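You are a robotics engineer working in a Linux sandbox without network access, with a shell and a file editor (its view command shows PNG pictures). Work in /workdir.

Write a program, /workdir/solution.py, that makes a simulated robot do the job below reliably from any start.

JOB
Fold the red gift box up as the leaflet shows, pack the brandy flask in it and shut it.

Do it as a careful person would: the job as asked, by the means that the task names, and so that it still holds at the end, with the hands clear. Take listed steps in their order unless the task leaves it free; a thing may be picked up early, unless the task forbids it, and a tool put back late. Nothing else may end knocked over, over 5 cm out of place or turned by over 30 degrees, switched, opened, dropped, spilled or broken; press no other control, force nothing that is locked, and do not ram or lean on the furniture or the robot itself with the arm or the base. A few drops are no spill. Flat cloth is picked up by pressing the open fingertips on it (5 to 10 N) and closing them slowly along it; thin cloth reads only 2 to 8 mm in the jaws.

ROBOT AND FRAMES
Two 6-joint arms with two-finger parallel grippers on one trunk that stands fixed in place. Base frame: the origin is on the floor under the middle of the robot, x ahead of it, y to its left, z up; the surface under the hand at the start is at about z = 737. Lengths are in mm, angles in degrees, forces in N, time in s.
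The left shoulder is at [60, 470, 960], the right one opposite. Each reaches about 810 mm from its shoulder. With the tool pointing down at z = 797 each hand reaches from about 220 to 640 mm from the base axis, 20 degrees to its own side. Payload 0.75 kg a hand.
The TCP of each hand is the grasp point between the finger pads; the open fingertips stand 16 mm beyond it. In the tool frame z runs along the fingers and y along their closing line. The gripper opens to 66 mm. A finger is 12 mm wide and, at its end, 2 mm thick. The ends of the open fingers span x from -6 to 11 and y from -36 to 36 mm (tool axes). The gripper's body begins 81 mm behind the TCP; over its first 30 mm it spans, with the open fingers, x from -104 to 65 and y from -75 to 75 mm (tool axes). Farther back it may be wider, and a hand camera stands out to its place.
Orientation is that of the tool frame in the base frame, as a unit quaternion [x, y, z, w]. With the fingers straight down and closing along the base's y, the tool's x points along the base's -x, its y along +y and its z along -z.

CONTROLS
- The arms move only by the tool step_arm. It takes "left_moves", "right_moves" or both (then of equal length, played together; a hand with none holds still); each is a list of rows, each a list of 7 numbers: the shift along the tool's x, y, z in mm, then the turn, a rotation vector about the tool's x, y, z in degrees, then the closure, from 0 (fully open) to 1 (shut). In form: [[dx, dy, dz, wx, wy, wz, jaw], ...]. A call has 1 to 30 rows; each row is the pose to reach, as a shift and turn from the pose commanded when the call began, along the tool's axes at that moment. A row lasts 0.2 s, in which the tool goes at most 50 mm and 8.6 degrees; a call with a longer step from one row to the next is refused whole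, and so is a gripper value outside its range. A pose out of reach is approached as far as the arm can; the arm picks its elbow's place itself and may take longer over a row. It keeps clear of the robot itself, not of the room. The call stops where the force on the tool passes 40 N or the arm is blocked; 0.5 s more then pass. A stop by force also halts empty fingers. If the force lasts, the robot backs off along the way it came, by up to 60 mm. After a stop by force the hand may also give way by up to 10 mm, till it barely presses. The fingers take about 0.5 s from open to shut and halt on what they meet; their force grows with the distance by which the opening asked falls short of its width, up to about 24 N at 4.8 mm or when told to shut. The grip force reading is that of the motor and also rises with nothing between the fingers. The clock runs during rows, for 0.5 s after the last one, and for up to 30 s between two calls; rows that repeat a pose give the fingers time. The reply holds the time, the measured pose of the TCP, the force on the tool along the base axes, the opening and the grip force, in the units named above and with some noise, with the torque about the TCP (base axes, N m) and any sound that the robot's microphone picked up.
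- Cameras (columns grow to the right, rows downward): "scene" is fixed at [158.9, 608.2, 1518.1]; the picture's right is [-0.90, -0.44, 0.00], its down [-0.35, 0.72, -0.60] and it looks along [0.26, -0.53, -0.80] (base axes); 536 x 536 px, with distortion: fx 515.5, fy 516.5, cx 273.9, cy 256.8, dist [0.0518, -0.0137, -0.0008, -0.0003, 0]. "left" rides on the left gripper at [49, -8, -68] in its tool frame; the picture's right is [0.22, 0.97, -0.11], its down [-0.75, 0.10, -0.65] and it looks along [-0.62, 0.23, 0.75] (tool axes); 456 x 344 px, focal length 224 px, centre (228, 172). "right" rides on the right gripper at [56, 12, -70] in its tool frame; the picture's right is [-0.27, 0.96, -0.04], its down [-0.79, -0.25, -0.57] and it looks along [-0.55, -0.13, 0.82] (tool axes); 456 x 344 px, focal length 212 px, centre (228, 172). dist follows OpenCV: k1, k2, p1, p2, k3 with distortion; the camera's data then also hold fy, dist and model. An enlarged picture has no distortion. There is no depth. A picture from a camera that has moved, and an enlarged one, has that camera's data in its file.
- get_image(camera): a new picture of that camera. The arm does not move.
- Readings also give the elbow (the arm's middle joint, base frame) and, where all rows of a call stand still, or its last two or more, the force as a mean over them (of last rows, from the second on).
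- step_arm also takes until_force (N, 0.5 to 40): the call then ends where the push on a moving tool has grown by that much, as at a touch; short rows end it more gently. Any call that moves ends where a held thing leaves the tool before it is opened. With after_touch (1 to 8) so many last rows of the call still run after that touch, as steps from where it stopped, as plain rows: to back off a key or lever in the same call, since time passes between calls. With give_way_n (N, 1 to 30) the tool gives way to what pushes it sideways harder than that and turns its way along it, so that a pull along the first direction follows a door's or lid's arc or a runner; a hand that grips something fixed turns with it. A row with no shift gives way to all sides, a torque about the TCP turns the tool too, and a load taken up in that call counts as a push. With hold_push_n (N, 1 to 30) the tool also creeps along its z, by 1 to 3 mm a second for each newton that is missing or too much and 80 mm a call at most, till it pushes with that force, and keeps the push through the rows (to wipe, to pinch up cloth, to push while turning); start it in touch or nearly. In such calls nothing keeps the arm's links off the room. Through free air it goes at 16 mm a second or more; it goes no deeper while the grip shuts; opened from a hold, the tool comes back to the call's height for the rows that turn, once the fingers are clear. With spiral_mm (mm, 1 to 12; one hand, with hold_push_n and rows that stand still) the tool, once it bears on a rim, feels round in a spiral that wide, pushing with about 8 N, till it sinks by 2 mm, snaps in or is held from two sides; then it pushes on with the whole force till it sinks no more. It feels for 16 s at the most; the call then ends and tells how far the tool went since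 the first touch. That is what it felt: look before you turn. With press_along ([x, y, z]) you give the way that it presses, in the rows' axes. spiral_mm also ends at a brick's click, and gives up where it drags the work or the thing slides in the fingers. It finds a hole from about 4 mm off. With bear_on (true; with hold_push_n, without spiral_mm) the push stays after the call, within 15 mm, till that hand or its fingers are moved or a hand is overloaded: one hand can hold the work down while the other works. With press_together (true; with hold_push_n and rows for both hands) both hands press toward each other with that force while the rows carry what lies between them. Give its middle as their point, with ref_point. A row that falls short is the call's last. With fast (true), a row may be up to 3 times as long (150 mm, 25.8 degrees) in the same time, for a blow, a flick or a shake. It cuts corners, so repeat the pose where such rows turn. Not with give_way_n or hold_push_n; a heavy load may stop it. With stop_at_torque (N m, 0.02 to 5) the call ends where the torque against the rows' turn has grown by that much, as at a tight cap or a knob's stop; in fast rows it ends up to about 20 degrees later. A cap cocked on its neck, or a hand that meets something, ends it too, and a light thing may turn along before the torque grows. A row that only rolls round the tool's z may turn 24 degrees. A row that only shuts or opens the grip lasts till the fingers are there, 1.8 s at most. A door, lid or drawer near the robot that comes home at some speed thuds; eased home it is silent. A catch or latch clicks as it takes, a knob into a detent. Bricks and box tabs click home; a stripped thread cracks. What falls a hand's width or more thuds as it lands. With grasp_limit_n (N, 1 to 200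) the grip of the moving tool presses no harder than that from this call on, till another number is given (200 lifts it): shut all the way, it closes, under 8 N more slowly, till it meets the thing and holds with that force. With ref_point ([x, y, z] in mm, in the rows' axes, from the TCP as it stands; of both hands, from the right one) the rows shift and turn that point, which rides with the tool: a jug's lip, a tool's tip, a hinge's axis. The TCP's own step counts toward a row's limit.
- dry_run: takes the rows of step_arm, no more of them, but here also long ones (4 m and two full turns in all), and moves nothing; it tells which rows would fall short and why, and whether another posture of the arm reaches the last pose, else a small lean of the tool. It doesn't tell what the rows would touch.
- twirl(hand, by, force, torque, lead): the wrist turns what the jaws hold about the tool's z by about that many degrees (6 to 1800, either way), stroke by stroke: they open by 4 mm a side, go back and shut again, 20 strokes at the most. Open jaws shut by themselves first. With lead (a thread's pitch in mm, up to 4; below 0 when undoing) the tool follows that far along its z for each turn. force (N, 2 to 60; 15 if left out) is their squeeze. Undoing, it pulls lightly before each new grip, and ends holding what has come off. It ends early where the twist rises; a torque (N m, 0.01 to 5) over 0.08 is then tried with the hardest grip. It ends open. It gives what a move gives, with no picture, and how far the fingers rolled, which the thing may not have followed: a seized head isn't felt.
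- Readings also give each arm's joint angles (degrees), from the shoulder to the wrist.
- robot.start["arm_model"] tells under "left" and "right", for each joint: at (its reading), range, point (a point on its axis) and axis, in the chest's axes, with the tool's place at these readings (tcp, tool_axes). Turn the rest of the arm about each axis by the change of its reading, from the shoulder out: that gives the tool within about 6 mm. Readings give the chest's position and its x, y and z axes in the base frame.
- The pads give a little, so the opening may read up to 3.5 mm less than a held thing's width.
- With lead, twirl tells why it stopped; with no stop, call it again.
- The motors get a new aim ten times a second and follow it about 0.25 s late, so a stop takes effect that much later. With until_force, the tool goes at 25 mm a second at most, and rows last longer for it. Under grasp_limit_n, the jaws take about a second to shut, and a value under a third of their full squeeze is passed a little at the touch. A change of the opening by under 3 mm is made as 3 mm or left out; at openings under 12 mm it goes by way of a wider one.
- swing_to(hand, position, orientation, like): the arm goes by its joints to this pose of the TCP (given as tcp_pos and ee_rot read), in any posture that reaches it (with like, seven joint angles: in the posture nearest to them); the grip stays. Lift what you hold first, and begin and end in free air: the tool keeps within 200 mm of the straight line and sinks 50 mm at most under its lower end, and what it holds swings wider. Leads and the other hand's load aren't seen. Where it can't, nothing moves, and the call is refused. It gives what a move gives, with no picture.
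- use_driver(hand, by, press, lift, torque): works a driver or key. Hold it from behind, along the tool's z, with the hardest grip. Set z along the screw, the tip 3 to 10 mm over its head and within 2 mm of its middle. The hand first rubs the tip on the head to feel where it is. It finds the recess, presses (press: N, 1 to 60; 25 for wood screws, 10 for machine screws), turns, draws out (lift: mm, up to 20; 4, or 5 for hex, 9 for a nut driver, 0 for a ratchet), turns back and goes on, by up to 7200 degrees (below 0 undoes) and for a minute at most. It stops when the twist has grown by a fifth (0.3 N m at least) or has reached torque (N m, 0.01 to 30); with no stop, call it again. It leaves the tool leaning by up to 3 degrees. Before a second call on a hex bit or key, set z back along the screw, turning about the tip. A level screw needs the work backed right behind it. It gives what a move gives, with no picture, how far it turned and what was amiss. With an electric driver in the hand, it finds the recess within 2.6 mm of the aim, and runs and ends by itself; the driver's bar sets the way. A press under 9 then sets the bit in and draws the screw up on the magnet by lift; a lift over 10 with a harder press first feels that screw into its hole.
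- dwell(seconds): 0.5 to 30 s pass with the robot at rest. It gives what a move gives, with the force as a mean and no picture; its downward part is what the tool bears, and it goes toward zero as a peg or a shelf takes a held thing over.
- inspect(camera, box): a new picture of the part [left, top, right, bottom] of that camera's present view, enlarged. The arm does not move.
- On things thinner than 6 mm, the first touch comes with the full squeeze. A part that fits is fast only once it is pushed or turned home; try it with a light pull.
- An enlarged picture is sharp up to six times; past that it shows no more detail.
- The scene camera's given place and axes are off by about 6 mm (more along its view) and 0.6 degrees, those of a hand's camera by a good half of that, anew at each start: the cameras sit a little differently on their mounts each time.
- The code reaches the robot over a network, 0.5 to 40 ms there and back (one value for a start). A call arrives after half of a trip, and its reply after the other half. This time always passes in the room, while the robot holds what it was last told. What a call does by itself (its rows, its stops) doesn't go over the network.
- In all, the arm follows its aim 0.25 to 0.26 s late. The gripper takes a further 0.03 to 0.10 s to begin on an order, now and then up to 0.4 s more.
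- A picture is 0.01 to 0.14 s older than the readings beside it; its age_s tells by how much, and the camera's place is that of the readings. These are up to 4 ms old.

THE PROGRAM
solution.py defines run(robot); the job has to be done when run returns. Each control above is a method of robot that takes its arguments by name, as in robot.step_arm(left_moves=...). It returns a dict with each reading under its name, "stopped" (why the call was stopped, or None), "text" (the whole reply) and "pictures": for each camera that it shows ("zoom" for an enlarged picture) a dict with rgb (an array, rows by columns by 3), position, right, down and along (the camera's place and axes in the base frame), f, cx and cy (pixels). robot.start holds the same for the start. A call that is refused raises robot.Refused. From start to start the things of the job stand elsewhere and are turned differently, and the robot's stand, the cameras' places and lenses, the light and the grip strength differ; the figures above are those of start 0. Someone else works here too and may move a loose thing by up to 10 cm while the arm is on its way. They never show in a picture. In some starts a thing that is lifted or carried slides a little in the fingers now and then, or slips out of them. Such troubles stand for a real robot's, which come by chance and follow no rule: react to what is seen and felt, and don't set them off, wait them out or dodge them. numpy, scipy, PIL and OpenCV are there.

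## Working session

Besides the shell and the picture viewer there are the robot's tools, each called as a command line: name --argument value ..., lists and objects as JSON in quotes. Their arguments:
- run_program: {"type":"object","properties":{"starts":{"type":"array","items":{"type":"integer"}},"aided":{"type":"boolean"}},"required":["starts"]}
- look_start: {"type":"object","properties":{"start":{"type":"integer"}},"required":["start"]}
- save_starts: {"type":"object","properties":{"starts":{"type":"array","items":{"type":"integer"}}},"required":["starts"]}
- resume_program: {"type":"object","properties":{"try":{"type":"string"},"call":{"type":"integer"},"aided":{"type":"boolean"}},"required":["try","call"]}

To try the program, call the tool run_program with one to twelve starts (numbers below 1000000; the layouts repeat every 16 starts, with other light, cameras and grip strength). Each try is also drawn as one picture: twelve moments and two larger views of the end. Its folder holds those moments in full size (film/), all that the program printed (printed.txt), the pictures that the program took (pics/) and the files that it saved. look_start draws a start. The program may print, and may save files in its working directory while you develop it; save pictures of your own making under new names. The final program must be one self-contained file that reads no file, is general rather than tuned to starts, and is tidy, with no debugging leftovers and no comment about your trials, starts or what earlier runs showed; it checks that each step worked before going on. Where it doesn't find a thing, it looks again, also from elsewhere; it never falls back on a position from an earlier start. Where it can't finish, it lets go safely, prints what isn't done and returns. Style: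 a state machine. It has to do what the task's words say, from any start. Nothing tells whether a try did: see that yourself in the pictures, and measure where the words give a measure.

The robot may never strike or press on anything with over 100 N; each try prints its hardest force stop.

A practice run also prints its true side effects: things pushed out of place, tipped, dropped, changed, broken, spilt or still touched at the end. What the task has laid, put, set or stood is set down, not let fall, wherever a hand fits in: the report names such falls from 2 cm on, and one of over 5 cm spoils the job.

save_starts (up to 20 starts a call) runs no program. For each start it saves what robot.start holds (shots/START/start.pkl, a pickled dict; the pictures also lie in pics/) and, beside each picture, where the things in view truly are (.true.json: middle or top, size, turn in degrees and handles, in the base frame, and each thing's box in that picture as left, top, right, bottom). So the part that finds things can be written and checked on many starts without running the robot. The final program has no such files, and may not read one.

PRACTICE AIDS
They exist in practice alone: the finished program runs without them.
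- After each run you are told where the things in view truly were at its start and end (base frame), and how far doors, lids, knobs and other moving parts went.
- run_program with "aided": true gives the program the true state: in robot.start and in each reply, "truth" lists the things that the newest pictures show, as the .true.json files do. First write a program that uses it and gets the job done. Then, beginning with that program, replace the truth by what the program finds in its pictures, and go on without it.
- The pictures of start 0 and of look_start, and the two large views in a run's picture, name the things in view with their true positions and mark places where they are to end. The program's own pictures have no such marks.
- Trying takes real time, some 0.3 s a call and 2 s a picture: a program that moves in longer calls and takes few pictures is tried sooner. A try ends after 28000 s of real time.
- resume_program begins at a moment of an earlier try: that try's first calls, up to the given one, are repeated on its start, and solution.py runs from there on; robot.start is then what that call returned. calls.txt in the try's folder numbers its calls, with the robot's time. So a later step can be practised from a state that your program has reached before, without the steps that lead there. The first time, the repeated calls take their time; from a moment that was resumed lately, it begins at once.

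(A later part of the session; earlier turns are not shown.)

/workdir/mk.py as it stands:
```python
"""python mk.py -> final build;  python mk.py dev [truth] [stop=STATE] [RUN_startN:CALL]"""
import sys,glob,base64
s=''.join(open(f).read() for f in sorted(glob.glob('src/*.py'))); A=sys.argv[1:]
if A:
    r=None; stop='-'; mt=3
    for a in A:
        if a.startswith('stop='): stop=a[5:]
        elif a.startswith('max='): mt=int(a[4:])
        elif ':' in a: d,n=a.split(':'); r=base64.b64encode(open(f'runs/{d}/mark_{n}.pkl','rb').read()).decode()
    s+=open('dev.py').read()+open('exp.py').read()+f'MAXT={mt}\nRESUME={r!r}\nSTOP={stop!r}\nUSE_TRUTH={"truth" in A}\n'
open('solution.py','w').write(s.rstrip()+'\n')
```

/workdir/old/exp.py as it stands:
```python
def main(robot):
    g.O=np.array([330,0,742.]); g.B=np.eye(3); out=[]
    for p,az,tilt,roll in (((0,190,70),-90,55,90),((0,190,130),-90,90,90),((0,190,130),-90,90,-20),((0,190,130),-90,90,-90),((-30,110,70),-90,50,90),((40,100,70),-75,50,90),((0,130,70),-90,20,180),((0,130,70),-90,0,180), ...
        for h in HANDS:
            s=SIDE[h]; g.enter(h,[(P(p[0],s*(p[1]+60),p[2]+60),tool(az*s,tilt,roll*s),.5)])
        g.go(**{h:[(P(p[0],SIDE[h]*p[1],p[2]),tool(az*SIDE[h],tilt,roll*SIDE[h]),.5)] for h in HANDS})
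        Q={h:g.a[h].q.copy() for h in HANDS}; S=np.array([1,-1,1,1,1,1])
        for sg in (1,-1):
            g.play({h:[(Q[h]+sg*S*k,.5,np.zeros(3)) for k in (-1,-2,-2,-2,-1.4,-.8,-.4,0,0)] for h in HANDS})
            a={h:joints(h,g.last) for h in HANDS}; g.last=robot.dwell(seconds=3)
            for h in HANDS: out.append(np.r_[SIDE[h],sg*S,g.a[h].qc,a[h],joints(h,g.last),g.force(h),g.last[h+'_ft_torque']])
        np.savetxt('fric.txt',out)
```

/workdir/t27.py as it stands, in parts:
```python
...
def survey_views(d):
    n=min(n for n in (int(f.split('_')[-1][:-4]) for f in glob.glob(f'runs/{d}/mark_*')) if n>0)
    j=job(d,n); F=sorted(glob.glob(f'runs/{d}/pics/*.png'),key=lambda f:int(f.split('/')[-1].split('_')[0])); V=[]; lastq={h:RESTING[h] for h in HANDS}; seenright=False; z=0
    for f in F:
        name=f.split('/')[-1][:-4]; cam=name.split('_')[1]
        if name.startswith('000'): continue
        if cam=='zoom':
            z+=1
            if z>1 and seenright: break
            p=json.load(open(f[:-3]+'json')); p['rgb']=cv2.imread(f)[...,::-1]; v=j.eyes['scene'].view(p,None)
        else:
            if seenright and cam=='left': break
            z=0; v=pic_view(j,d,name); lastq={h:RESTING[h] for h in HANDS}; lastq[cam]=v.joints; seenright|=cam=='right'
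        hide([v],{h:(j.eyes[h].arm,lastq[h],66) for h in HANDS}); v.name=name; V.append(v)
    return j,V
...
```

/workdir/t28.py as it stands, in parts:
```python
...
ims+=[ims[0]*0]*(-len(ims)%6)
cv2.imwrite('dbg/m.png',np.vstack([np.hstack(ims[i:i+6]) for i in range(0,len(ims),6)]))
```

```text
truly, parts that move: red gift box right inner wall turns from 90 (shut) to 0 (open) degrees: 0 at the start, 0 to 120.9 on the way, 85.6 at the end; red gift box right wall top turns from 90 (shut) to 0 (open) degrees: -0 at the start, -1.9 to 133.3 on the way, 93.7 at the end; red gift box right outer wall turns from 90 (shut) to 0 (open) degrees: -0 at the start, -5.7 to 90.5 on the way, 89.5 at the end; red gift box right front ear turns from 90 (shut) to 0 (open) degrees: -0 at the start, -0 to 147.7 on the way, 89.4 at the end; red gift box left outer wall turns from 90 (shut) to 0 (open) degrees: -0 at the start, -5.8 to 90.5 on the way, 89.5 at the end; red gift box left wall top turns from 90 (shut) to 0 (open) degrees: -0 at the start, -0 to 128.6 on the way, 94.1 at the end; red gift box left back ear turns from 90 (shut) to 0 (open) degrees: 0 at the start, -3.9 to 148.5 on the way, 89.5 at the end; red gift box left inner wall turns from 90 (shut) to 0 (open) degrees: -0 at the start, -0.1 to 97.2 on the way, 85.2 at the end
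The flask is packed and the box is shut.

start 207: the program ran to its end; ended at 2662 s after 1101 calls; force stops 0; side effects: none; picture: runs/080_start207/film.png
truly, at the start (base frame, mm): red gift box middle [325.0, 116.0, 741.0], turned -86.0 degrees; brandy flask middle [440.0, -109.0, 752.0], turned -63.0 degrees; red gift box inside top [329.0, 116.0, 742.0], turned -86.0 degrees; red gift box right inner wall middle [338.0, -52.0, 741.0], turned to 0.0 degrees (shut 90.0, open 0.0); red gift box right wall top middle [336.0, -27.0, 741.0], turned to 0.0 degrees (shut 90.0, open 0.0); red gift box right outer wall middle [334.0, -2.0, 741.0], turned to -0.0 degrees (shut 90.0, open 0.0); red gift box right back ear middle [404.0, 8.0, 741.0], turned to 0.0 degrees (shut 90.0, open 0.0); red gift box right front ear middle [263.0, -2.0, 741.0], turned to -0.0 degrees (shut 90.0, open 0.0); red gift box right lid wing middle [474.0, 27.0, 741.0], turned to 0.0 degrees (shut 90.0, open 0.0); red gift box back wall middle [397.0, 121.0, 741.0], turned to -0.0 degrees (shut 90.0, open 0.0); red gift box front wall middle [254.0, 110.0, 741.0], turned to 0.0 degrees (shut 90.0, open 0.0); red gift box left back ear middle [387.0, 233.0, 741.0], turned to 0.0 degrees (shut 90.0, open 0.0); red gift box left wall top middle [315.0, 259.0, 741.0], turned to 0.0 degrees (shut 90.0, open 0.0); red gift box left inner wall middle [313.0, 283.0, 741.0], turned to 0.0 degrees (shut 90.0, open 0.0); red gift box left outer wall middle [317.0, 233.0, 741.0], turned to -0.0 degrees (shut 90.0, open 0.0); red gift box lid middle [466.0, 126.0, 741.0], turned to -0.0 degrees (shut 90.0, open 0.0)
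truly, at the end (base frame, mm): red gift box middle [358.0, 15.0, 741.0], turned -90.0 degrees; brandy flask middle [470.0, -252.0, 752.0], turned -91.0 degrees; red gift box inside top [362.0, 15.0, 742.0], turned -90.0 degrees; red gift box right lid wing middle [407.0, -84.0, 834.0], turned to 0.0 degrees (shut 90.0, open 0.0); red gift box right wall top middle [359.0, -108.0, 779.0], turned to 34.6 degrees (shut 90.0, open 0.0); red gift box right inner wall middle [359.0, -88.0, 790.0], turned to 73.7 degrees (shut 90.0, open 0.0); red gift box right outer wall middle [359.0, -94.0, 759.0], turned to 51.6 degrees (shut 90.0, open 0.0); red gift box right front ear middle [330.0, -78.0, 762.0], turned to 86.0 degrees (shut 90.0, open 0.0); red gift box right back ear middle [386.0, -78.0, 762.0], turned to 86.8 degrees (shut 90.0, open 0.0)
truly, parts that move: red gift box right inner wall turns from 90 (shut) to 0 (open) degrees: 0 at the start, -0.5 to 125.2 on the way, 73.7 at the end; red gift box right wall top turns from 90 (shut) to 0 (open) degrees: 0 at the start, -4.9 to 62.2 on the way, 34.6 at the end; red gift box right outer wall turns from 90 (shut) to 0 (open) degrees: -0 at the start, -10.1 to 91.7 on the way, 51.6 at the end; red gift box right back ear turns from 90 (shut) to 0 (open) degrees: 0 at the start, -4.5 to 147.8 on the way, 86.8 at the end; red gift box right front ear turns from 90 (shut) to 0 (open) degrees: -0 at the start, -0 to 132.2 on the way, 86 at the end; red gift box right lid wing turns from 90 (shut) to 0 (open) degrees: 0 at the start, 0 to 0 on the way, 0 at the end; red gift box back wall turns from 90 (shut) to 0 (open) degrees: -0 at the start, -0 to 137.5 on the way, 90.8 at the end; red gift box front wall turns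 from 90 (shut) to 0 (open) degrees: 0 at the start, 0 to 90.7 on the way, 89.8 at the end
fold the side walls: the right side wall did not click home
fold the side walls: the right side wall did not click home
fold the side walls: the right side wall did not click home
fold the side walls: the right side wall did not click home
fold the side walls: the right side wall did not click home
fold the side walls: the right side wall did not click home
fold the side walls: the right side wall did not click home
fold the side walls: the right side wall did not click home
Not done: fold the side walls, fold the tuck, fold the left wing, fold the right wing, pack the flask, guide the wings in, shut the lid
```

```bash
cd /workdir && cp solution.py old/solution_080.py; ls runs/080_start192/film | tail -3; cat > t30.py <<'EOF'
import glob,cv2,sys,numpy as np
ims=[]
for d in sorted(glob.glob('runs/'+sys.argv[1]+'_start*')):
    F=sorted(glob.glob(d+'/pics/*.png'),key=lambda f:int(f.split('/')[-1].split('_')[0]))
    for f in F[-2:]:
        im=cv2.imread(f); s=200/max(im.shape[:2]); im=cv2.resize(im,None,fx=s,fy=s,interpolation=cv2.INTER_AREA); o=np.zeros((200,200,3),'uint8'); o[:im.shape[0],:im.shape[1]]=im
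        cv2.putText(o,d.split('start')[1],(2,196),0,.5,(0,255,0),1); ims.append(o)
ims+=[ims[0]*0]*(-len(ims)%6)
cv2.imwrite('dbg/m.png',np.vstack([np.hstack(ims[i:i+6]) for i in range(0,len(ims),6)]))
EOF
python t30.py 080
```

```text
09_893s.png
10_1045s.png
11_1215s.png
```

View /workdir/dbg/m.png

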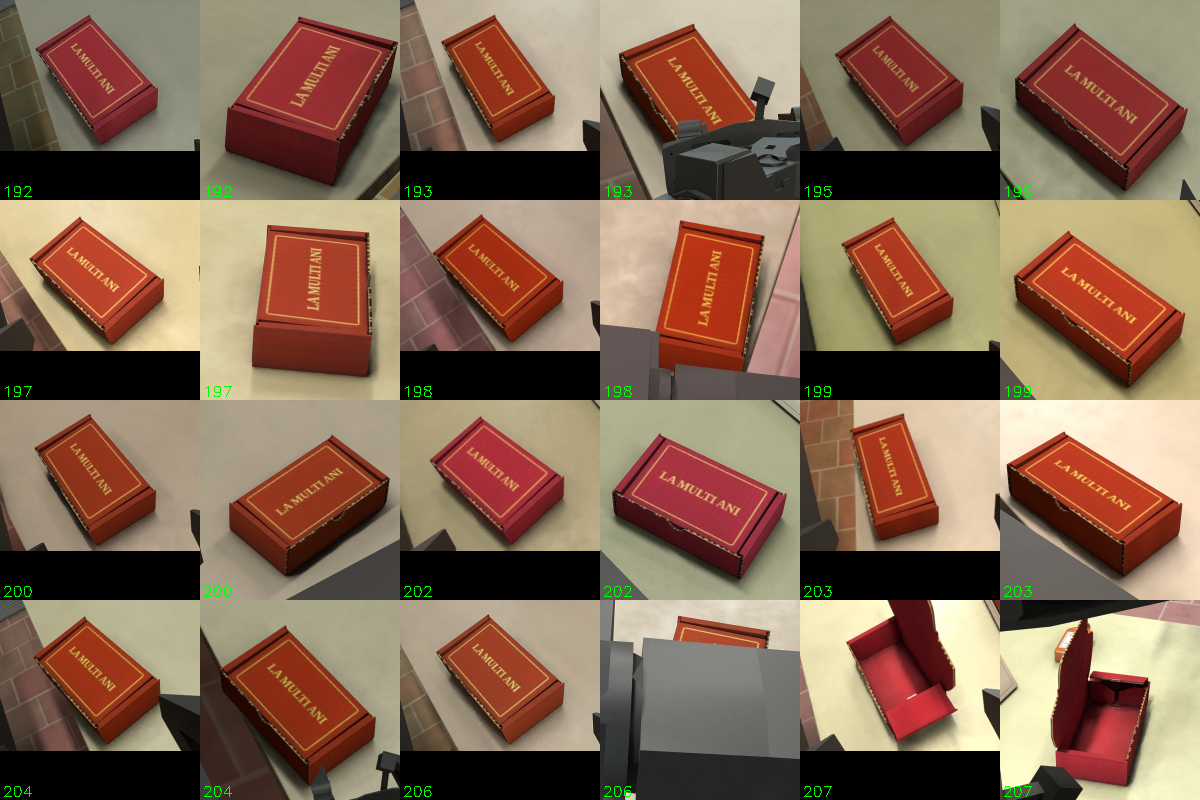

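```bash
cd /workdir && python mk.py dev max=1 "stop=shut the lid"
```

```text
(no output)
```

run_program --starts '[207,197,199,202,203]' --aided true

```text
start 207: the program ran to its end; ended at 1192 s after 548 calls; force stops 0; side effects: none; picture: runs/081_start207/film.png
truly, at the start (base frame, mm): red gift box middle [325.0, 116.0, 741.0], turned -86.0 degrees; brandy flask middle [440.0, -109.0, 752.0], turned -63.0 degrees; red gift box inside top [329.0, 116.0, 742.0], turned -86.0 degrees; red gift box right inner wall middle [338.0, -52.0, 741.0], turned to 0.0 degrees (shut 90.0, open 0.0); red gift box right wall top middle [336.0, -27.0, 741.0], turned to 0.0 degrees (shut 90.0, open 0.0); red gift box right outer wall middle [334.0, -2.0, 741.0], turned to -0.0 degrees (shut 90.0, open 0.0); red gift box right back ear middle [404.0, 8.0, 741.0], turned to 0.0 degrees (shut 90.0, open 0.0); red gift box right front ear middle [263.0, -2.0, 741.0], turned to -0.0 degrees (shut 90.0, open 0.0); red gift box right lid wing middle [474.0, 27.0, 741.0], turned to 0.0 degrees (shut 90.0, open 0.0); red gift box back wall middle [397.0, 121.0, 741.0], turned to -0.0 degrees (shut 90.0, open 0.0); red gift box front wall middle [254.0, 110.0, 741.0], turned to 0.0 degrees (shut 90.0, open 0.0); red gift box left back ear middle [387.0, 233.0, 741.0], turned to 0.0 degrees (shut 90.0, open 0.0); red gift box left wall top middle [315.0, 259.0, 741.0], turned to 0.0 degrees (shut 90.0, open 0.0); red gift box left inner wall middle [313.0, 283.0, 741.0], turned to 0.0 degrees (shut 90.0, open 0.0); red gift box left outer wall middle [317.0, 233.0, 741.0], turned to -0.0 degrees (shut 90.0, open 0.0); red gift box lid middle [466.0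, 126.0, 741.0], turned to -0.0 degrees (shut 90.0, open 0.0)
truly, at the end (base frame, mm): red gift box middle [351.0, 43.0, 741.0], turned -81.0 degrees; brandy flask middle [352.0, 42.0, 755.0], turned -81.0 degrees; red gift box inside top [355.0, 44.0, 742.0], turned -81.0 degrees; red gift box right lid wing middle [364.0, -40.0, 802.0], turned to 86.8 degrees (shut 90.0, open 0.0); red gift box right wall top middle [365.0, -48.0, 785.0], turned to 94.6 degrees (shut 90.0, open 0.0); red gift box right front ear middle [337.0, -52.0, 762.0], turned to 89.4 degrees (shut 90.0, open 0.0); red gift box right outer wall middle [366.0, -51.0, 763.0], turned to 89.4 degrees (shut 90.0, open 0.0); red gift box right inner wall middle [365.0, -44.0, 763.0], turned to 84.5 degrees (shut 90.0, open 0.0); red gift box tuck flap middle [308.0, 36.0, 831.0], turned to 71.3 degrees (shut 90.0, open 0.0); red gift box right back ear middle [392.0, -43.0, 761.0], turned to 89.4 degrees (shut 90.0, open 0.0); red gift box lid middle [361.0, 45.0, 814.0], turned to 51.9 degrees (shut 90.0, open 0.0); red gift box front wall middle [302.0, 36.0, 763.0], turned to 89.4 degrees (shut 90.0, open 0.0); red gift box back wall middle [399.0, 51.0, 763.0], turned to 91.5 degrees (shut 90.0, open 0.0); red gift box left lid wing middle [338.0, 127.0, 802.0], turned to 86.8 degrees (shut 90.0, open 0.0); red gift box left wall top middle [337.0, 134.0, 785.0], turned to 94.4 degrees (shut 90.0, open 0.0); red gift box left inner wall middle [337.0, 131.0, 763.0], turned to 85.7 degrees (shut 90.0, open 0.0)
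truly, parts that move: red gift box right inner wall turns from 90 (shut) to 0 (open) degrees: 0 at the start, -0.2 to 118.6 on the way, 84.5 at the end; red gift box right wall top turns from 90 (shut) to 0 (open) degrees: 0 at the start, -2.7 to 134.3 on the way, 94.6 at the end; red gift box right outer wall turns from 90 (shut) to 0 (open) degrees: -0 at the start, -3.4 to 90.5 on the way, 89.4 at the end; red gift box right back ear turns from 90 (shut) to 0 (open) degrees: 0 at the start, -4.4 to 149.5 on the way, 89.4 at the end; red gift box right front ear turns from 90 (shut) to 0 (open) degrees: -0 at the start, -0 to 163.1 on the way, 89.4 at the end; red gift box right lid wing turns from 90 (shut) to 0 (open) degrees: 0 at the start, -1.9 to 102.8 on the way, 86.8 at the end; red gift box back wall turns from 90 (shut) to 0 (open) degrees: -0 at the start, -0 to 137.5 on the way, 91.5 at the end; red gift box front wall turns from 90 (shut) to 0 (open) degrees: 0 at the start, 0 to 91.2 on the way, 89.4 at the end

start 197: the program ran to its end; ended at 1224 s after 576 calls; force stops 0; side effects: none; picture: runs/081_start197/film.png
truly, at the start (base frame, mm): red gift box middle [345.0, 131.0, 749.0], turned -54.0 degrees; brandy flask middle [611.0, -40.0, 760.0], turned -65.0 degrees; red gift box inside top [348.0, 133.0, 751.0], turned -54.0 degrees; red gift box right front ear middle [351.0, 1.0, 749.0], turned to -0.0 degrees (shut 90.0, open 0.0); red gift box right wall top middle [426.0, 20.0, 749.0], turned to 0.0 degrees (shut 90.0, open 0.0); red gift box right inner wall middle [441.0, 0.0, 749.0], turned to 0.0 degrees (shut 90.0, open 0.0); red gift box right outer wall middle [411.0, 41.0, 749.0], turned to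 -0.0 degrees (shut 90.0, open 0.0); red gift box front wall middle [286.0, 88.0, 749.0], turned to 0.0 degrees (shut 90.0, open 0.0); red gift box left lid wing middle [407.0, 293.0, 749.0], turned to 0.0 degrees (shut 90.0, open 0.0); red gift box left back ear middle [339.0, 261.0, 749.0], turned to 0.0 degrees (shut 90.0, open 0.0); red gift box right back ear middle [467.0, 87.0, 749.0], turned to 0.0 degrees (shut 90.0, open 0.0); red gift box lid middle [462.0, 217.0, 749.0], turned to -0.0 degrees (shut 90.0, open 0.0); red gift box left wall top middle [263.0, 242.0, 749.0], turned to 0.0 degrees (shut 90.0, open 0.0); red gift box left outer wall middle [278.0, 222.0, 749.0], turned to -0.0 degrees (shut 90.0, open 0.0); red gift box left inner wall middle [248.0, 263.0, 749.0], turned to 0.0 degrees (shut 90.0, open 0.0); red gift box back wall middle [404.0, 175.0, 749.0], turned to -0.0 degrees (shut 90.0, open 0.0)
truly, at the end (base frame, mm): red gift box middle [355.0, 30.0, 749.0], turned -79.0 degrees; brandy flask middle [356.0, 29.0, 763.0], turned 100.0 degrees; red gift box inside top [359.0, 31.0, 751.0], turned -79.0 degrees; red gift box right lid wing middle [370.0, -48.0, 809.0], turned to 86.9 degrees (shut 90.0, open 0.0); red gift box right wall top middle [372.0, -55.0, 794.0], turned to 90.0 degrees (shut 90.0, open 0.0); red gift box right front ear middle [343.0, -60.0, 770.0], turned to 89.4 degrees (shut 90.0, open 0.0); red gift box right outer wall middle [373.0, -58.0, 772.0], turned to 89.3 degrees (shut 90.0, open 0.0); red gift box tuck flap middle [310.0, 21.0, 838.0], turned to 72.2 degrees (shut 90.0, open 0.0); red gift box right inner wall middle [371.0, -51.0, 772.0], turned to 89.1 degrees (shut 90.0, open 0.0); red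 gift box right back ear middle [400.0, -49.0, 770.0], turned to 89.4 degrees (shut 90.0, open 0.0); red gift box lid middle [364.0, 32.0, 822.0], turned to 54.1 degrees (shut 90.0, open 0.0); red gift box front wall middle [305.0, 20.0, 771.0], turned to 89.5 degrees (shut 90.0, open 0.0); red gift box back wall middle [405.0, 40.0, 772.0], turned to 91.5 degrees (shut 90.0, open 0.0); red gift box left lid wing middle [340.0, 108.0, 809.0], turned to 86.9 degrees (shut 90.0, open 0.0); red gift box left wall top middle [339.0, 115.0, 794.0], turned to 94.6 degrees (shut 90.0, open 0.0); red gift box left front ear middle [310.0, 110.0, 771.0], turned to 89.4 degrees (shut 90.0, open 0.0)
truly, parts that move: red gift box right front ear turns from 90 (shut) to 0 (open) degrees: -0 at the start, -0 to 129.2 on the way, 89.4 at the end; red gift box right wall top turns from 90 (shut) to 0 (open) degrees: 0 at the start, -0.2 to 126.4 on the way, 90 at the end; red gift box right inner wall turns from 90 (shut) to 0 (open) degrees: 0 at the start, 0 to 123 on the way, 89.1 at the end; red gift box right outer wall turns from 90 (shut) to 0 (open) degrees: -0 at the start, -5.7 to 90.6 on the way, 89.3 at the end; red gift box front wall turns from 90 (shut) to 0 (open) degrees: 0 at the start, 0 to 91 on the way, 89.5 at the end; red gift box left lid wing turns from 90 (shut) to 0 (open) degrees: 0 at the start, -2.1 to 111.9 on the way, 86.9 at the end; red gift box left back ear turns from 90 (shut) to 0 (open) degrees: 0 at the start, -3.7 to 148.7 on the way, 89.4 at the end; red gift box right back ear turns from 90 (shut) to 0 (open) degrees: 0 at the start, -3.7 to 143.2 on the way, 89.4 at the end

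start 199: the program ran to its end; ended at 1208 s after 541 calls; force stops 0; side effects: none; picture: runs/081_start199/film.png
truly, at the start (base frame, mm): red gift box middle [256.0, 6.0, 746.0], turned -129.0 degrees; brandy flask middle [244.0, -251.0, 757.0], turned -52.0 degrees; red gift box inside top [259.0, 4.0, 747.0], turned -129.0 degrees; red gift box left outer wall middle [330.0, 96.0, 746.0], turned to -0.0 degrees (shut 90.0, open 0.0); red gift box left wall top middle [348.0, 118.0, 746.0], turned to 0.0 degrees (shut 90.0, open 0.0); red gift box left back ear middle [380.0, 46.0, 746.0], turned to 0.0 degrees (shut 90.0, open 0.0); red gift box left inner wall middle [365.0, 138.0, 746.0], turned to 0.0 degrees (shut 90.0, open 0.0); red gift box left front ear middle [271.0, 136.0, 746.0], turned to -0.0 degrees (shut 90.0, open 0.0); red gift box right lid wing middle [304.0, -161.0, 746.0], turned to 0.0 degrees (shut 90.0, open 0.0); red gift box tuck flap middle [417.0, -127.0, 746.0], turned to -0.0 degrees (shut 90.0, open 0.0); red gift box back wall middle [312.0, -40.0, 746.0], turned to -0.0 degrees (shut 90.0, open 0.0); red gift box left lid wing middle [429.0, -9.0, 746.0], turned to 0.0 degrees (shut 90.0, open 0.0); red gift box front wall middle [201.0, 51.0, 746.0], turned to 0.0 degrees (shut 90.0, open 0.0); red gift box lid middle [366.0, -84.0, 746.0], turned to -0.0 degrees (shut 90.0, open 0.0); red gift box right back ear middle [241.0, -124.0, 746.0], turned to 0.0 degrees (shut 90.0, open 0.0); red gift box right outer wall middle [182.0, -85.0, 746.0], turned to -0.0 degrees (shut 90.0, open 0.0)
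truly, at the end (base frame, mm): red gift box middle [350.0, 27.0, 746.0], turned -81.0 degrees; brandy flask middle [351.0, 25.0, 760.0], turned -80.0 degrees; red gift box inside top [353.0, 28.0, 747.0], turned -81.0 degrees; red gift box right lid wing middle [362.0, -54.0, 810.0], turned to 87.2 degrees (shut 90.0, open 0.0); red gift box right wall top middle [364.0, -61.0, 794.0], turned to 94.0 degrees (shut 90.0, open 0.0); red gift box right front ear middle [337.0, -65.0, 769.0], turned to 89.4 degrees (shut 90.0, open 0.0); red gift box right outer wall middle [364.0, -65.0, 770.0], turned to 89.4 degrees (shut 90.0, open 0.0); red gift box right inner wall middle [363.0, -57.0, 770.0], turned to 85.2 degrees (shut 90.0, open 0.0); red gift box right back ear middle [390.0, -57.0, 768.0], turned to 89.4 degrees (shut 90.0, open 0.0); red gift box tuck flap middle [308.0, 21.0, 840.0], turned to 72.4 degrees (shut 90.0, open 0.0); red gift box lid middle [360.0, 29.0, 823.0], turned to 49.4 degrees (shut 90.0, open 0.0); red gift box front wall middle [303.0, 20.0, 770.0], turned to 89.4 degrees (shut 90.0, open 0.0); red gift box back wall middle [396.0, 35.0, 770.0], turned to 91.5 degrees (shut 90.0, open 0.0); red gift box left lid wing middle [336.0, 109.0, 810.0], turned to 87.1 degrees (shut 90.0, open 0.0); red gift box left wall top middle [336.0, 116.0, 794.0], turned to 94.1 degrees (shut 90.0, open 0.0); red gift box left inner wall middle [336.0, 113.0, 770.0], turned to 85.9 degrees (shut 90.0, open 0.0)
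truly, parts that move: red gift box left outer wall turns from 90 (shut) to 0 (open) degrees: -0 at the start, -4.3 to 90.5 on the way, 89.5 at the end; red gift box left wall top turns from 90 (shut) to 0 (open) degrees: 0 at the start, -4.3 to 116.1 on the way, 94.1 at the end; red gift box left back ear turns from 90 (shut) to 0 (open) degrees: 0 at the start, -3.8 to 147.2 on the way, 89.4 at the end; red gift box left inner wall turns from 90 (shut) to 0 (open) degrees: 0 at the start, -0.1 to 97.6 on the way, 85.9 at the end; red gift box left front ear turns from 90 (shut) to 0 (open) degrees: -0 at the start, -0 to 158.8 on the way, 89.4 at the end; red gift box right lid wing turns from 90 (shut) to 0 (open) degrees: 0 at the start, -1.1 to 110.2 on the way, 87.2 at the end; red gift box tuck flap turns from 90 (shut) to 0 (open) degrees: -0 at the start, -0 to 124.2 on the way, 72.4 at the end; red gift box back wall turns from 90 (shut) to 0 (open) degrees: -0 at the start, -0 to 137.1 on the way, 91.5 at the end

start 202: the program ran to its end; ended at 972 s after 422 calls; force stops 0; side effects: none; picture: runs/081_start202/film.png
truly, at the start (base frame, mm): red gift box middle [320.0, 106.0, 735.0], turned -48.0 degrees; brandy flask middle [334.0, -264.0, 746.0], turned 29.0 degrees; red gift box inside top [323.0, 108.0, 736.0], turned -48.0 degrees; red gift box right front ear middle [338.0, -25.0, 735.0], turned to -0.0 degrees (shut 90.0, open 0.0); red gift box right inner wall middle [432.0, -17.0, 735.0], turned to 0.0 degrees (shut 90.0, open 0.0); red gift box right wall top middle [415.0, 2.0, 735.0], turned to 0.0 degrees (shut 90.0, open 0.0); red gift box right outer wall middle [396.0, 22.0, 735.0], turned to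 -0.0 degrees (shut 90.0, open 0.0); red gift box back wall middle [377.0, 157.0, 735.0], turned to -0.0 degrees (shut 90.0, open 0.0); red gift box lid middle [432.0, 208.0, 735.0], turned to -0.0 degrees (shut 90.0, open 0.0); red gift box left back ear middle [303.0, 236.0, 735.0], turned to 0.0 degrees (shut 90.0, open 0.0); red gift box left lid wing middle [369.0, 278.0, 735.0], turned to 0.0 degrees (shut 90.0, open 0.0); red gift box left outer wall middle [244.0, 189.0, 735.0], turned to -0.0 degrees (shut 90.0, open 0.0); red gift box tuck flap middle [485.0, 256.0, 735.0], turned to -0.0 degrees (shut 90.0, open 0.0); red gift box right lid wing middle [497.0, 139.0, 735.0], turned to 0.0 degrees (shut 90.0, open 0.0); red gift box left wall top middle [226.0, 209.0, 735.0], turned to 0.0 degrees (shut 90.0, open 0.0); red gift box right back ear middle [449.0, 76.0, 735.0], turned to 0.0 degrees (shut 90.0, open 0.0)
truly, at the end (base frame, mm): red gift box middle [357.0, 20.0, 735.0], turned -89.0 degrees; brandy flask middle [466.0, -365.0, 746.0], turned 75.0 degrees; red gift box inside top [362.0, 20.0, 736.0], turned -89.0 degrees; red gift box right lid wing middle [442.0, -73.0, 826.0], turned to 0.0 degrees (shut 90.0, open 0.0); red gift box right wall top middle [359.0, -66.0, 781.0], turned to 94.6 degrees (shut 90.0, open 0.0)
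truly, parts that move: red gift box right front ear turns from 90 (shut) to 0 (open) degrees: -0 at the start, -0.1 to 160.6 on the way, 89.4 at the end; red gift box right inner wall turns from 90 (shut) to 0 (open) degrees: 0 at the start, -1.2 to 122.6 on the way, 84.5 at the end; red gift box right wall top turns from 90 (shut) to 0 (open) degrees: 0 at the start, 0 to 139.1 on the way, 94.6 at the end; red gift box right outer wall turns from 90 (shut) to 0 (open) degrees: -0 at the start, -4.8 to 90.7 on the way, 89.4 at the end; red gift box back wall turns from 90 (shut) to 0 (open) degrees: -0 at the start, -0 to 137.1 on the way, 89.3 at the end; red gift box lid turns from 90 (shut) to 0 (open) degrees: -0 at the start, -56.3 to 4.8 on the way, -32.4 at the end; red gift box left back ear turns from 90 (shut) to 0 (open) degrees: 0 at the start, -3.9 to 148.7 on the way, 89.4 at the end; red gift box left lid wing turns from 90 (shut) to 0 (open) degrees: 0 at the start, 0 to 1.4 on the way, 1.2 at the end
fold the tuck: the tuck crease stands at 3 degrees

start 203: the program ran to its end; ended at 1157 s after 529 calls; force stops 0; side effects: none; picture: runs/081_start203/film.png
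truly, at the start (base frame, mm): red gift box middle [348.0, 141.0, 746.0], turned -94.0 degrees; brandy flask middle [360.0, -122.0, 757.0], turned 92.0 degrees; red gift box inside top [351.0, 141.0, 747.0], turned -94.0 degrees; red gift box left inner wall middle [361.0, 315.0, 746.0], turned to 0.0 degrees (shut 90.0, open 0.0); red gift box left wall top middle [359.0, 289.0, 746.0], turned to 0.0 degrees (shut 90.0, open 0.0); red gift box left back ear middle [426.0, 249.0, 746.0], turned to 0.0 degrees (shut 90.0, open 0.0); red gift box left outer wall middle [357.0, 261.0, 746.0], turned to -0.0 degrees (shut 90.0, open 0.0); red gift box left lid wing middle [495.0, 232.0, 746.0], turned to 0.0 degrees (shut 90.0, open 0.0); red gift box left front ear middle [288.0, 260.0, 746.0], turned to -0.0 degrees (shut 90.0, open 0.0); red gift box back wall middle [418.0, 136.0, 746.0], turned to -0.0 degrees (shut 90.0, open 0.0); red gift box lid middle [486.0, 130.0, 746.0], turned to -0.0 degrees (shut 90.0, open 0.0); red gift box right inner wall middle [334.0, -33.0, 746.0], turned to 0.0 degrees (shut 90.0, open 0.0); red gift box front wall middle [278.0, 146.0, 746.0], turned to 0.0 degrees (shut 90.0, open 0.0); red gift box right wall top middle [336.0, -6.0, 746.0], turned to 0.0 degrees (shut 90.0, open 0.0); red gift box right front ear middle [270.0, 33.0, 746.0], turned to -0.0 degrees (shut 90.0, open 0.0); red gift box right outer wall middle [339.0, 21.0, 746.0], turned to -0.0 degrees (shut 90.0, open 0.0)
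truly, at the end (base frame, mm): red gift box middle [336.0, 39.0, 746.0], turned -81.0 degrees; brandy flask middle [337.0, 40.0, 760.0], turned 99.0 degrees; red gift box inside top [340.0, 39.0, 747.0], turned -81.0 degrees; red gift box right lid wing middle [349.0, -47.0, 808.0], turned to 87.2 degrees (shut 90.0, open 0.0); red gift box right wall top middle [351.0, -54.0, 793.0], turned to 94.1 degrees (shut 90.0, open 0.0); red gift box right front ear middle [325.0, -58.0, 769.0], turned to 89.4 degrees (shut 90.0, open 0.0); red gift box right outer wall middle [352.0, -57.0, 770.0], turned to 89.4 degrees (shut 90.0, open 0.0); red gift box right inner wall middle [351.0, -50.0, 770.0], turned to 85.0 degrees (shut 90.0, open 0.0); red gift box right back ear middle [377.0, -50.0, 768.0], turned to 89.4 degrees (shut 90.0, open 0.0); red gift box tuck flap middle [294.0, 32.0, 836.0], turned to 71.8 degrees (shut 90.0, open 0.0); red gift box lid middle [346.0, 40.0, 821.0], turned to 51.4 degrees (shut 90.0, open 0.0); red gift box front wall middle [290.0, 31.0, 769.0], turned to 89.4 degrees (shut 90.0, open 0.0); red gift box back wall middle [382.0, 46.0, 770.0], turned to 91.4 degrees (shut 90.0, open 0.0); red gift box left lid wing middle [322.0, 124.0, 808.0], turned to 87.2 degrees (shut 90.0, open 0.0); red gift box left wall top middle [322.0, 131.0, 793.0], turned to 94.5 degrees (shut 90.0, open 0.0); red gift box left inner wall middle [322.0, 128.0, 770.0], turned to 84.7 degrees (shut 90.0, open 0.0)
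truly, parts that move: red gift box left inner wall turns from 90 (shut) to 0 (open) degrees: 0 at the start, 0 to 110 on the way, 84.7 at the end; red gift box left wall top turns from 90 (shut) to 0 (open) degrees: 0 at the start, -3.2 to 132.5 on the way, 94.5 at the end; red gift box left back ear turns from 90 (shut) to 0 (open) degrees: 0 at the start, -4.6 to 149.7 on the way, 89.4 at the end; red gift box left outer wall turns from 90 (shut) to 0 (open) degrees: -0 at the start, -6.8 to 90.5 on the way, 89.4 at the end; red gift box left lid wing turns from 90 (shut) to 0 (open) degrees: 0 at the start, 0 to 118.8 on the way, 87.2 at the end; red gift box left front ear turns from 90 (shut) to 0 (open) degrees: -0 at the start, -0 to 162 on the way, 89.4 at the end; red gift box back wall turns from 90 (shut) to 0 (open) degrees: -0 at the start, -0 to 137.7 on the way, 91.4 at the end; red gift box lid turns from 90 (shut) to 0 (open) degrees: -0 at the start, -56 to 76.1 on the way, 51.4 at the end
```

```bash
cd /workdir && ls && wc -l src/*.py && diff -r src old/src_080 && echo same; cat lg.sh; cat st.sh
```

```text
data.txt
dbg
design.py
dev.py
e.py
ed.py
exp.py
fake.py
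fake_extra.py
fk.sh
fric.txt
kin.py
lg.sh
lib.py
log.txt
mk.py
model.py
mont.py
old
pics
runs
sh.py
sheet.png
shots
show.sh
solution.py
src
st.sh
start0
t10.py
t11.py
t12.py
t13.py
t14.py
t15.py
t16.py
t17.py
t18.py
t19.py
t20.py
t21.py
t22.py
t23.py
t24.py
t25.py
t26.py
t27.py
t28.py
t29.py
t3.py
t30.py
t4.py
t9.py
vis0.py
  195 src/a_kin.py
  161 src/b_model.py
  214 src/c_motion.py
  355 src/d_vision.py
  138 src/e_look.py
  447 src/f_fold.py
  155 src/g_plan.py
  350 src/h_job.py
 2015 total
same
n=$(ls -d runs/* | tail -1 | cut -c6-8); for d in runs/${1:-$n}_start${2:-*}; do echo "== $d"; grep -v "left the tool\|N'\]$" $d/log.txt | sed 's/stops so far: [0-9]*, the hardest at//; s/(the readings are.*//; s/the force on the tool passed its limit//' | cut -c1-170 | awk '/^#/{printf "%s %s; ", $1, $NF; next} {print}'; echo; done
# bash st.sh RUN_startN FROM TO : rows of full.txt
awk -v a=$2 -v b=$3 '/^[0-9]/{n=$1} n>=a&&n<=b' runs/$1/full.txt | grep -v "^#\|look\|N.\]$" | sed 's/stopped in //; s/; the commanded.*//; s/the force on the tool passed its limit//' | cut -c1-${4:-125}
```

```bash
cd /workdir && cat src/h_job.py
```

```text
# ---------------------------------------------------------------- the job

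class Job(Planner):
    """The states of the job.  Each does its step, checks it and returns the name of the next state."""

    def __init__(self, robot):
        super().__init__(robot)
        self.state = next(iter(STATES))
        self.visits = dict.fromkeys(STATES, 0)
        self.rolling = None       # where the flat blank is rolled
        self.holder = None        # the hand that holds the front wall
        self.put_down = None      # how to get rid of what the hands carry
        self.open_sides = ['right', 'left']

    def require(self, crease, low, high):
        if not low <= self.box.angles[crease] <= high:
            raise Trouble(f'the {crease} crease stands at {self.box.angles[crease]:.0f} degrees')

    def lies_off(self, place, distance=15):
        return norm(self.box.origin - place.origin) > distance or abs(self.box.yaw - place.yaw) > 8

    def hold(self, hand, press=10):
        """Have this hand, or none, hold the box down by its front wall."""
        if self.holder not in (hand, None):
            self.leave_front_wall(self.holder, 20 if self.box.angles['right inner'] > 60 else 40)
            self.rest(self.holder)
            self.holder = None
        if hand is None:
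            return
        fresh = self.holder is None
        if fresh:
            self.look(hand, {'front': 50} if 'front' in self.loose else {})
            self.take_front_wall(hand, self.work_place(False))
            self.holder = hand
        self.bear_on_front_wall(hand, press)
        if fresh:
            self.look(OTHER[hand])

    def put_side_off(self, reason):
        """Leave a side wall till the other one is locked, which squares the box."""
        self.open_sides.reverse()
        raise Trouble(f'the {self.open_sides[-1]} side wall {reason}')

    def flask_lies_at(self, place):
        return self.flask and norm(self.flask.origin - place.origin) < 15 and abs(wrap(self.flask.yaw - place.yaw)) < 12

    def pick_flask(self, grip):
        """Come down on the flask, unless it has been moved meanwhile; tell whether it is in the hand."""
        hand, planned = grip.hand, self.flask
        self.look_at_flask(hand)
        if self.flask_lies_at(planned):
            planned = self.flask
            self.rig.travel(**{hand: raised(backed(flask_way(planned, grip, OPEN), 60), 70)})
            self.rig.go(hand, [raised(backed(flask_way(planned, grip, OPEN), 12), 20)], 15)
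            self.rig.settle(hand)
            if grip.tilt < 30:
                self.glance_at_flask(hand)
            if self.flask_lies_at(planned):
                way = flask_way(self.flask, grip, OPEN)
                self.rig.go(hand, [raised(way, 20), way], 6)
                self.rig.grip(hand, 50, 40, 0, 0)
                if 47 < self.rig.gap(hand) < 59 and self.rig.now(hand).tip[2] < way.tip[2] + 6:
                    self.rig.arms[hand].loaded, self.flask = True, None
                    self.put_down = partial(self.set_flask_down, hand, way)
                    self.carry_flask(hand, [raised(self.rig.aim(hand), 16)])
                    return True
                self.rig.grip(hand, OPEN, OPEN, OPEN)
            self.rig.go(hand, [raised(backed(self.rig.aim(hand), 50), 60)], 15)
            self.flask = self.flask or planned
            self.look_at_flask(hand)
        self.rest(hand)
        return False

    def carry_flask(self, hand, ways):
        self.rig.go(hand, [way._replace(push=2 * UP) for way in ways], 12)
        if self.rig.gap(hand) < 40:
            raise Trouble('the flask slipped out of the fingers')

    def set_flask_down(self, hand, way, gap=OPEN):
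        if self.rig.gap(hand) > 40:
            above = raised(way, max(self.rig.aim(hand).tip[2] - way.tip[2], 6))
            self.carry_flask(hand, [above._replace(gap=0)])
            self.rig.go(hand, [raised(way, 6)._replace(gap=0, push=2 * UP), way._replace(gap=0, push=-UP)], 6)
        self.rig.arms[hand].loaded, self.put_down = False, None
        self.rig.grip(hand, gap, gap, gap)

    def seek_flask(self):
        self.flask = self.flask or find_flask(self.look_round(), self.box.origin[2])
        if self.flask is None:
            raise Trouble('the flask was not found')

    def flask_is_packed(self):
        if self.flask is None:
            return False
        return (np.abs(self.box.local('left', flask_points(self.flask))[:, :2]) < self.box.halves[1::-1] + 4).all()

    def move_flask_aside(self):
        grip, place = self.parking_move()
        if self.pick_flask(grip):
            goal = flask_way(place, grip, 0)
            self.carry_flask(grip.hand, [raised(goal, 16)])
            self.set_flask_down(grip.hand, goal)
            self.flask = place
            self.rig.go(grip.hand, [raised(backed(flask_way(place, grip, OPEN), 40), 80)], 15)
            self.rest(grip.hand)

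    def take_flap(self, hand):
        """Pin the blank with the other hand, see that it has stayed, and pinch its side flap."""
        other, before = OTHER[hand], self.box
        self.press_down(other, self.pin_spot(self.box, other)[0])
        self.look(hand)
        if self.lies_off(before):
            raise Trouble('the box has been moved')
        self.pinch_flap(hand)
        self.withdraw(other)
        self.rig.go(other, [backed(raised(self.rig.aim(other), 50), 70)], 15)

    def nudge_blank(self):
        hand, ways = self.nudge_route()
        self.rig.travel(**{hand: raised(ways[0], 90)})
        self.rig.go(hand, [raised(ways[0], 12)], 15)
        self.rig.go(hand, ways, 6)
        self.rig.go(hand, [raised(blend(ways[-1], ways[-2], .4), 4), raised(ways[-2], 90)._replace(push=0 * UP)])
        self.look(hand)
        self.rest(hand)

    def lift_off(self, hand):
        """Open the fingers and draw them out, but not toward the robot's frame if that is near."""
        if self.rig.arms[hand].gap < max(12, self.rig.gap(hand) - 3):
            self.rig.grip(hand, *[min(self.rig.gap(hand) + 16, OPEN)] * 3)
        aim = self.rig.aim(hand)._replace(push=0 * UP)
        least = aim.tip + [15 - beam_distance(hand_points(*aim[:3])), -np.inf, 0]
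        ways = backed(raised(aim, 15), 45), backed(raised(aim, 70), 90)
        self.rig.go(hand, [way._replace(tip=np.maximum(way.tip, least)) for way in ways])

    def let_go(self):
        """Put down what is carried, open the fingers and take both hands away."""
        with suppress(Trouble):
            if self.put_down:
                self.put_down()
        for hand in sorted(HANDS, key=lambda hand: hand == self.holder):
            self.rig.arms[hand].loaded = False
            low = self.rig.now(hand).tip[2] < TABLE_Z + 190
            for step in (self.withdraw, self.lift_off) * int(low) + (self.rest,):
                with suppress(Trouble):
                    step(hand)
        self.holder = self.put_down = None

    def advance(self):
        """Run the present state; after any trouble, let go and take stock before it is tried again."""
        self.visits[self.state] += 1
        try:
            self.state = STATES[self.state](self)
        except Trouble as trouble:
            print(f'{self.state}: {trouble}')
            self.let_go()
            with suppress(Trouble):
                if self.box:
                    hand = 'left' if self.box.origin[1] > 100 else 'right'
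                    self.look(hand, {crease: self.box.angles[crease] for crease in self.loose})
                    self.rest(hand)

    # ------------------------------------------------------------ states

    def find_things(self):
        self.survey()
        self.rolling = self.work_place(True)
        return 'clear the table'

    def clear_table(self):
        self.seek_flask()
        if self.flask_room(self.flask) > 0 and self.packing_grip(self.flask)[0] > 5:
            return 'fetch the blank'
        self.move_flask_aside()
        return 'clear the table'

    def fetch_blank(self):
        hand = max(HANDS, key=lambda hand: self.scoop_ease(self.box, hand))
        if self.scoop_ease(self.box, hand) < 8:
            self.nudge_blank()
            return 'fetch the blank'
        self.take_flap(hand)
        self.rest(OTHER[hand])
        self.slide_blank(hand, self.slide_route(hand))
        self.look(hand, {hand + ' outer': 7, hand + ' inner': 8})
        return 'raise the long walls'

    def raise_long_walls(self):
        if self.lies_off(self.rolling, 35):
            return 'fetch the blank'
        first = min(HANDS, key=self.box.flap_lift)
        self.take_flap(first)
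        self.pinch_flap(OTHER[first])
        self.box = self.box.moved(*self.rolling.origin[:2], 0)
        self.loose = [crease for crease in CREASES if not crease.endswith('top')]
        self.put_down = partial(self.lay_blank, self.work_place(False))
        self.roll_blank()
        self.put_down()
        self.put_down = None
        self.rest('left')
        self.look('right', {'front': 42, 'back': 75, 'lid': 2, 'left inner': 10, 'right inner': 10})
        self.require('front', 25, 100)
        self.require('back', 60, 100)
        return 'fold the left ears'

    def fold_ears(self, hand):
        for end, ear in ((-1, hand + ' front ear'), (1, hand + ' back ear')):
            for _ in range(3):
                if self.box.angles[ear] < 74:
                    self.hold(OTHER[hand])
                    self.wipe_ear(hand, end)
                    self.look(hand, {ear: 88})
            self.require(ear, 70, 120)
        return 'fold the right ears' if hand == 'left' else 'fold the side walls'

    def fold_side(self):
        hand = self.open_sides[0]
        self.hold(OTHER[hand])
        outer, top, inner = (f'{hand} {crease}' for crease in ('outer', 'top', 'inner'))
        locked = ['front', 'back', outer, top, inner, hand + ' front ear', hand + ' back ear']
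        if self.box.angles[outer] < 70:
            self.rig.heard = ''
            if self.box.kink(hand) < 50:
                self.kink_side(hand)
                self.look(hand, {outer: 20, top: 77})
            if self.box.kink(hand) < 50:
                self.put_side_off('did not keep its kink')
            self.raise_side(hand)
        elif 'click' not in self.rig.heard:
            self.straddle_side(hand)
        if 'click' not in self.rig.heard:
            self.roll_side(hand)
            self.latch_side(hand)
        if 'click' not in self.rig.heard:
            self.put_side_off('did not click home')
        self.box = self.box.folded(dict.fromkeys(locked, 90))
        self.look(hand, {outer: 90})
        self.require(outer, 70, 110)
        self.press_home(hand)
        self.box = self.box.folded(dict.fromkeys(locked, 90))
        self.loose = [crease for crease in self.loose if crease not in locked]
        self.open_sides.remove(hand)
        self.rig.heard = ''
        return 'fold the side walls' if self.open_sides else 'fold the tuck'

    def crease_tuck(self):
        self.hold('right', 15)
        self.look('left')
        self.fold_tuck('left')
        self.look('left', {'lid': -33, 'tuck': 72})
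        self.require('lid', -50, -20)
        self.require('tuck', 55, 100)
        return 'fold the left wing'

    def crease_wing(self, hand):
        self.hold(OTHER[hand], 15)
        self.twist_wing(hand)
        self.look(hand, {hand + ' wing': 58})
        self.require(hand + ' wing', 42, 90)
        return 'fold the right wing' if hand == 'left' else 'pack the flask'

    def pack_flask(self):
        self.hold(None)
        self.seek_flask()
        if self.flask_is_packed():
            return 'guide the wings in'
        ease, grip = self.packing_grip(self.flask)
        if ease < 0:
            self.move_flask_aside()
        elif self.pick_flask(grip):
            def over(x, y, z, gap=0):
                place = Place(self.box.origin + self.box.side_axes('right') @ [x, y, CARD + z], self.box.yaw + 90 - grip.flip)
                return flask_way(place, grip, gap)

            h = self.box.size[2]
            self.carry_flask('right', [over(-25, 240, 16)])
            self.put_down = partial(self.set_flask_down, 'right', over(-25, 240, -CARD))
            self.look('left')
            self.rest('left')
            self.carry_flask('right', [over(-25, 200, h + 22), over(-25, 0, h + 22), over(-8, 0, h + 5)])
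            self.rig.settle('right')
            self.carry_flask('right', [over(0, 0, 12)])
            self.set_flask_down('right', over(1, 0, 0), 60)
            self.rig.go('right', [over(-8, 0, h + 10, 60)])
            self.flask = Place(self.box.origin, self.box.yaw + 90 - grip.flip)
            self.glance_at_flask('right')
            self.rig.go('right', [over(-40, 30, 100, 60), over(-40, 200, 130, 60)], 15)
        return 'pack the flask'

    def tuck_wings(self):
        self.look('right')
        if self.box.angles['lid'] < 0 and self.lies_off(self.work_place(False)):
            self.hold('right')
            self.hold(None)
            return 'guide the wings in'
        self.guide_wings()
        self.require('lid', 44, 70)
        self.set_lid()
        self.rest('left')
        self.look('right', {'lid': 46, 'left wing': 86, 'right wing': 86})
        self.require('lid', 36, 95)
        return 'shut the lid'

    def shut_box(self):
        if self.box.angles['lid'] < 36:
            return 'guide the wings in'
        hand = max(HANDS, key=self.shutting_ease)
        self.back_up(OTHER[hand])
        self.look(hand)
        self.ready(hand, tool(-90, 22, 180), 30, (-40, 120, 170))
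        if self.box.angles['lid'] < 68:
            self.insert_tuck(hand)
        self.press_lid(hand)
        self.withdraw(OTHER[hand], (15, 15, 20), (10, 150, 80))
        self.rest(*HANDS)
        self.box = self.box.folded({'tuck': 88, 'left wing': 88, 'right wing': 88})
        self.look('right', {'lid': 92})
        self.require('lid', max(91.5 - self.visits[self.state], 87), 100)
        return None


STATES = {'find the things': Job.find_things,
          'clear the table': Job.clear_table,
          'fetch the blank': Job.fetch_blank,
          'raise the long walls': Job.raise_long_walls,
          'fold the left ears': lambda job: job.fold_ears('left'),
          'fold the right ears': lambda job: job.fold_ears('right'),
          'fold the side walls': Job.fold_side,
          'fold the tuck': Job.crease_tuck,
          'fold the left wing': lambda job: job.crease_wing('left'),
          'fold the right wing': lambda job: job.crease_wing('right'),
          'pack the flask': Job.pack_flask,
          'guide the wings in': Job.tuck_wings,
          'shut the lid': Job.shut_box}

MOST_VISITS = 9


def run(robot):
    job = Job(robot)
    try:
        while job.state and job.visits[job.state] < MOST_VISITS:
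            job.advance()
    finally:
        job.let_go()
    if job.state:
        names = list(STATES)
        print('Not done:', ', '.join(names[names.index(job.state):]))
    else:
        print('The flask is packed and the box is shut.')
```

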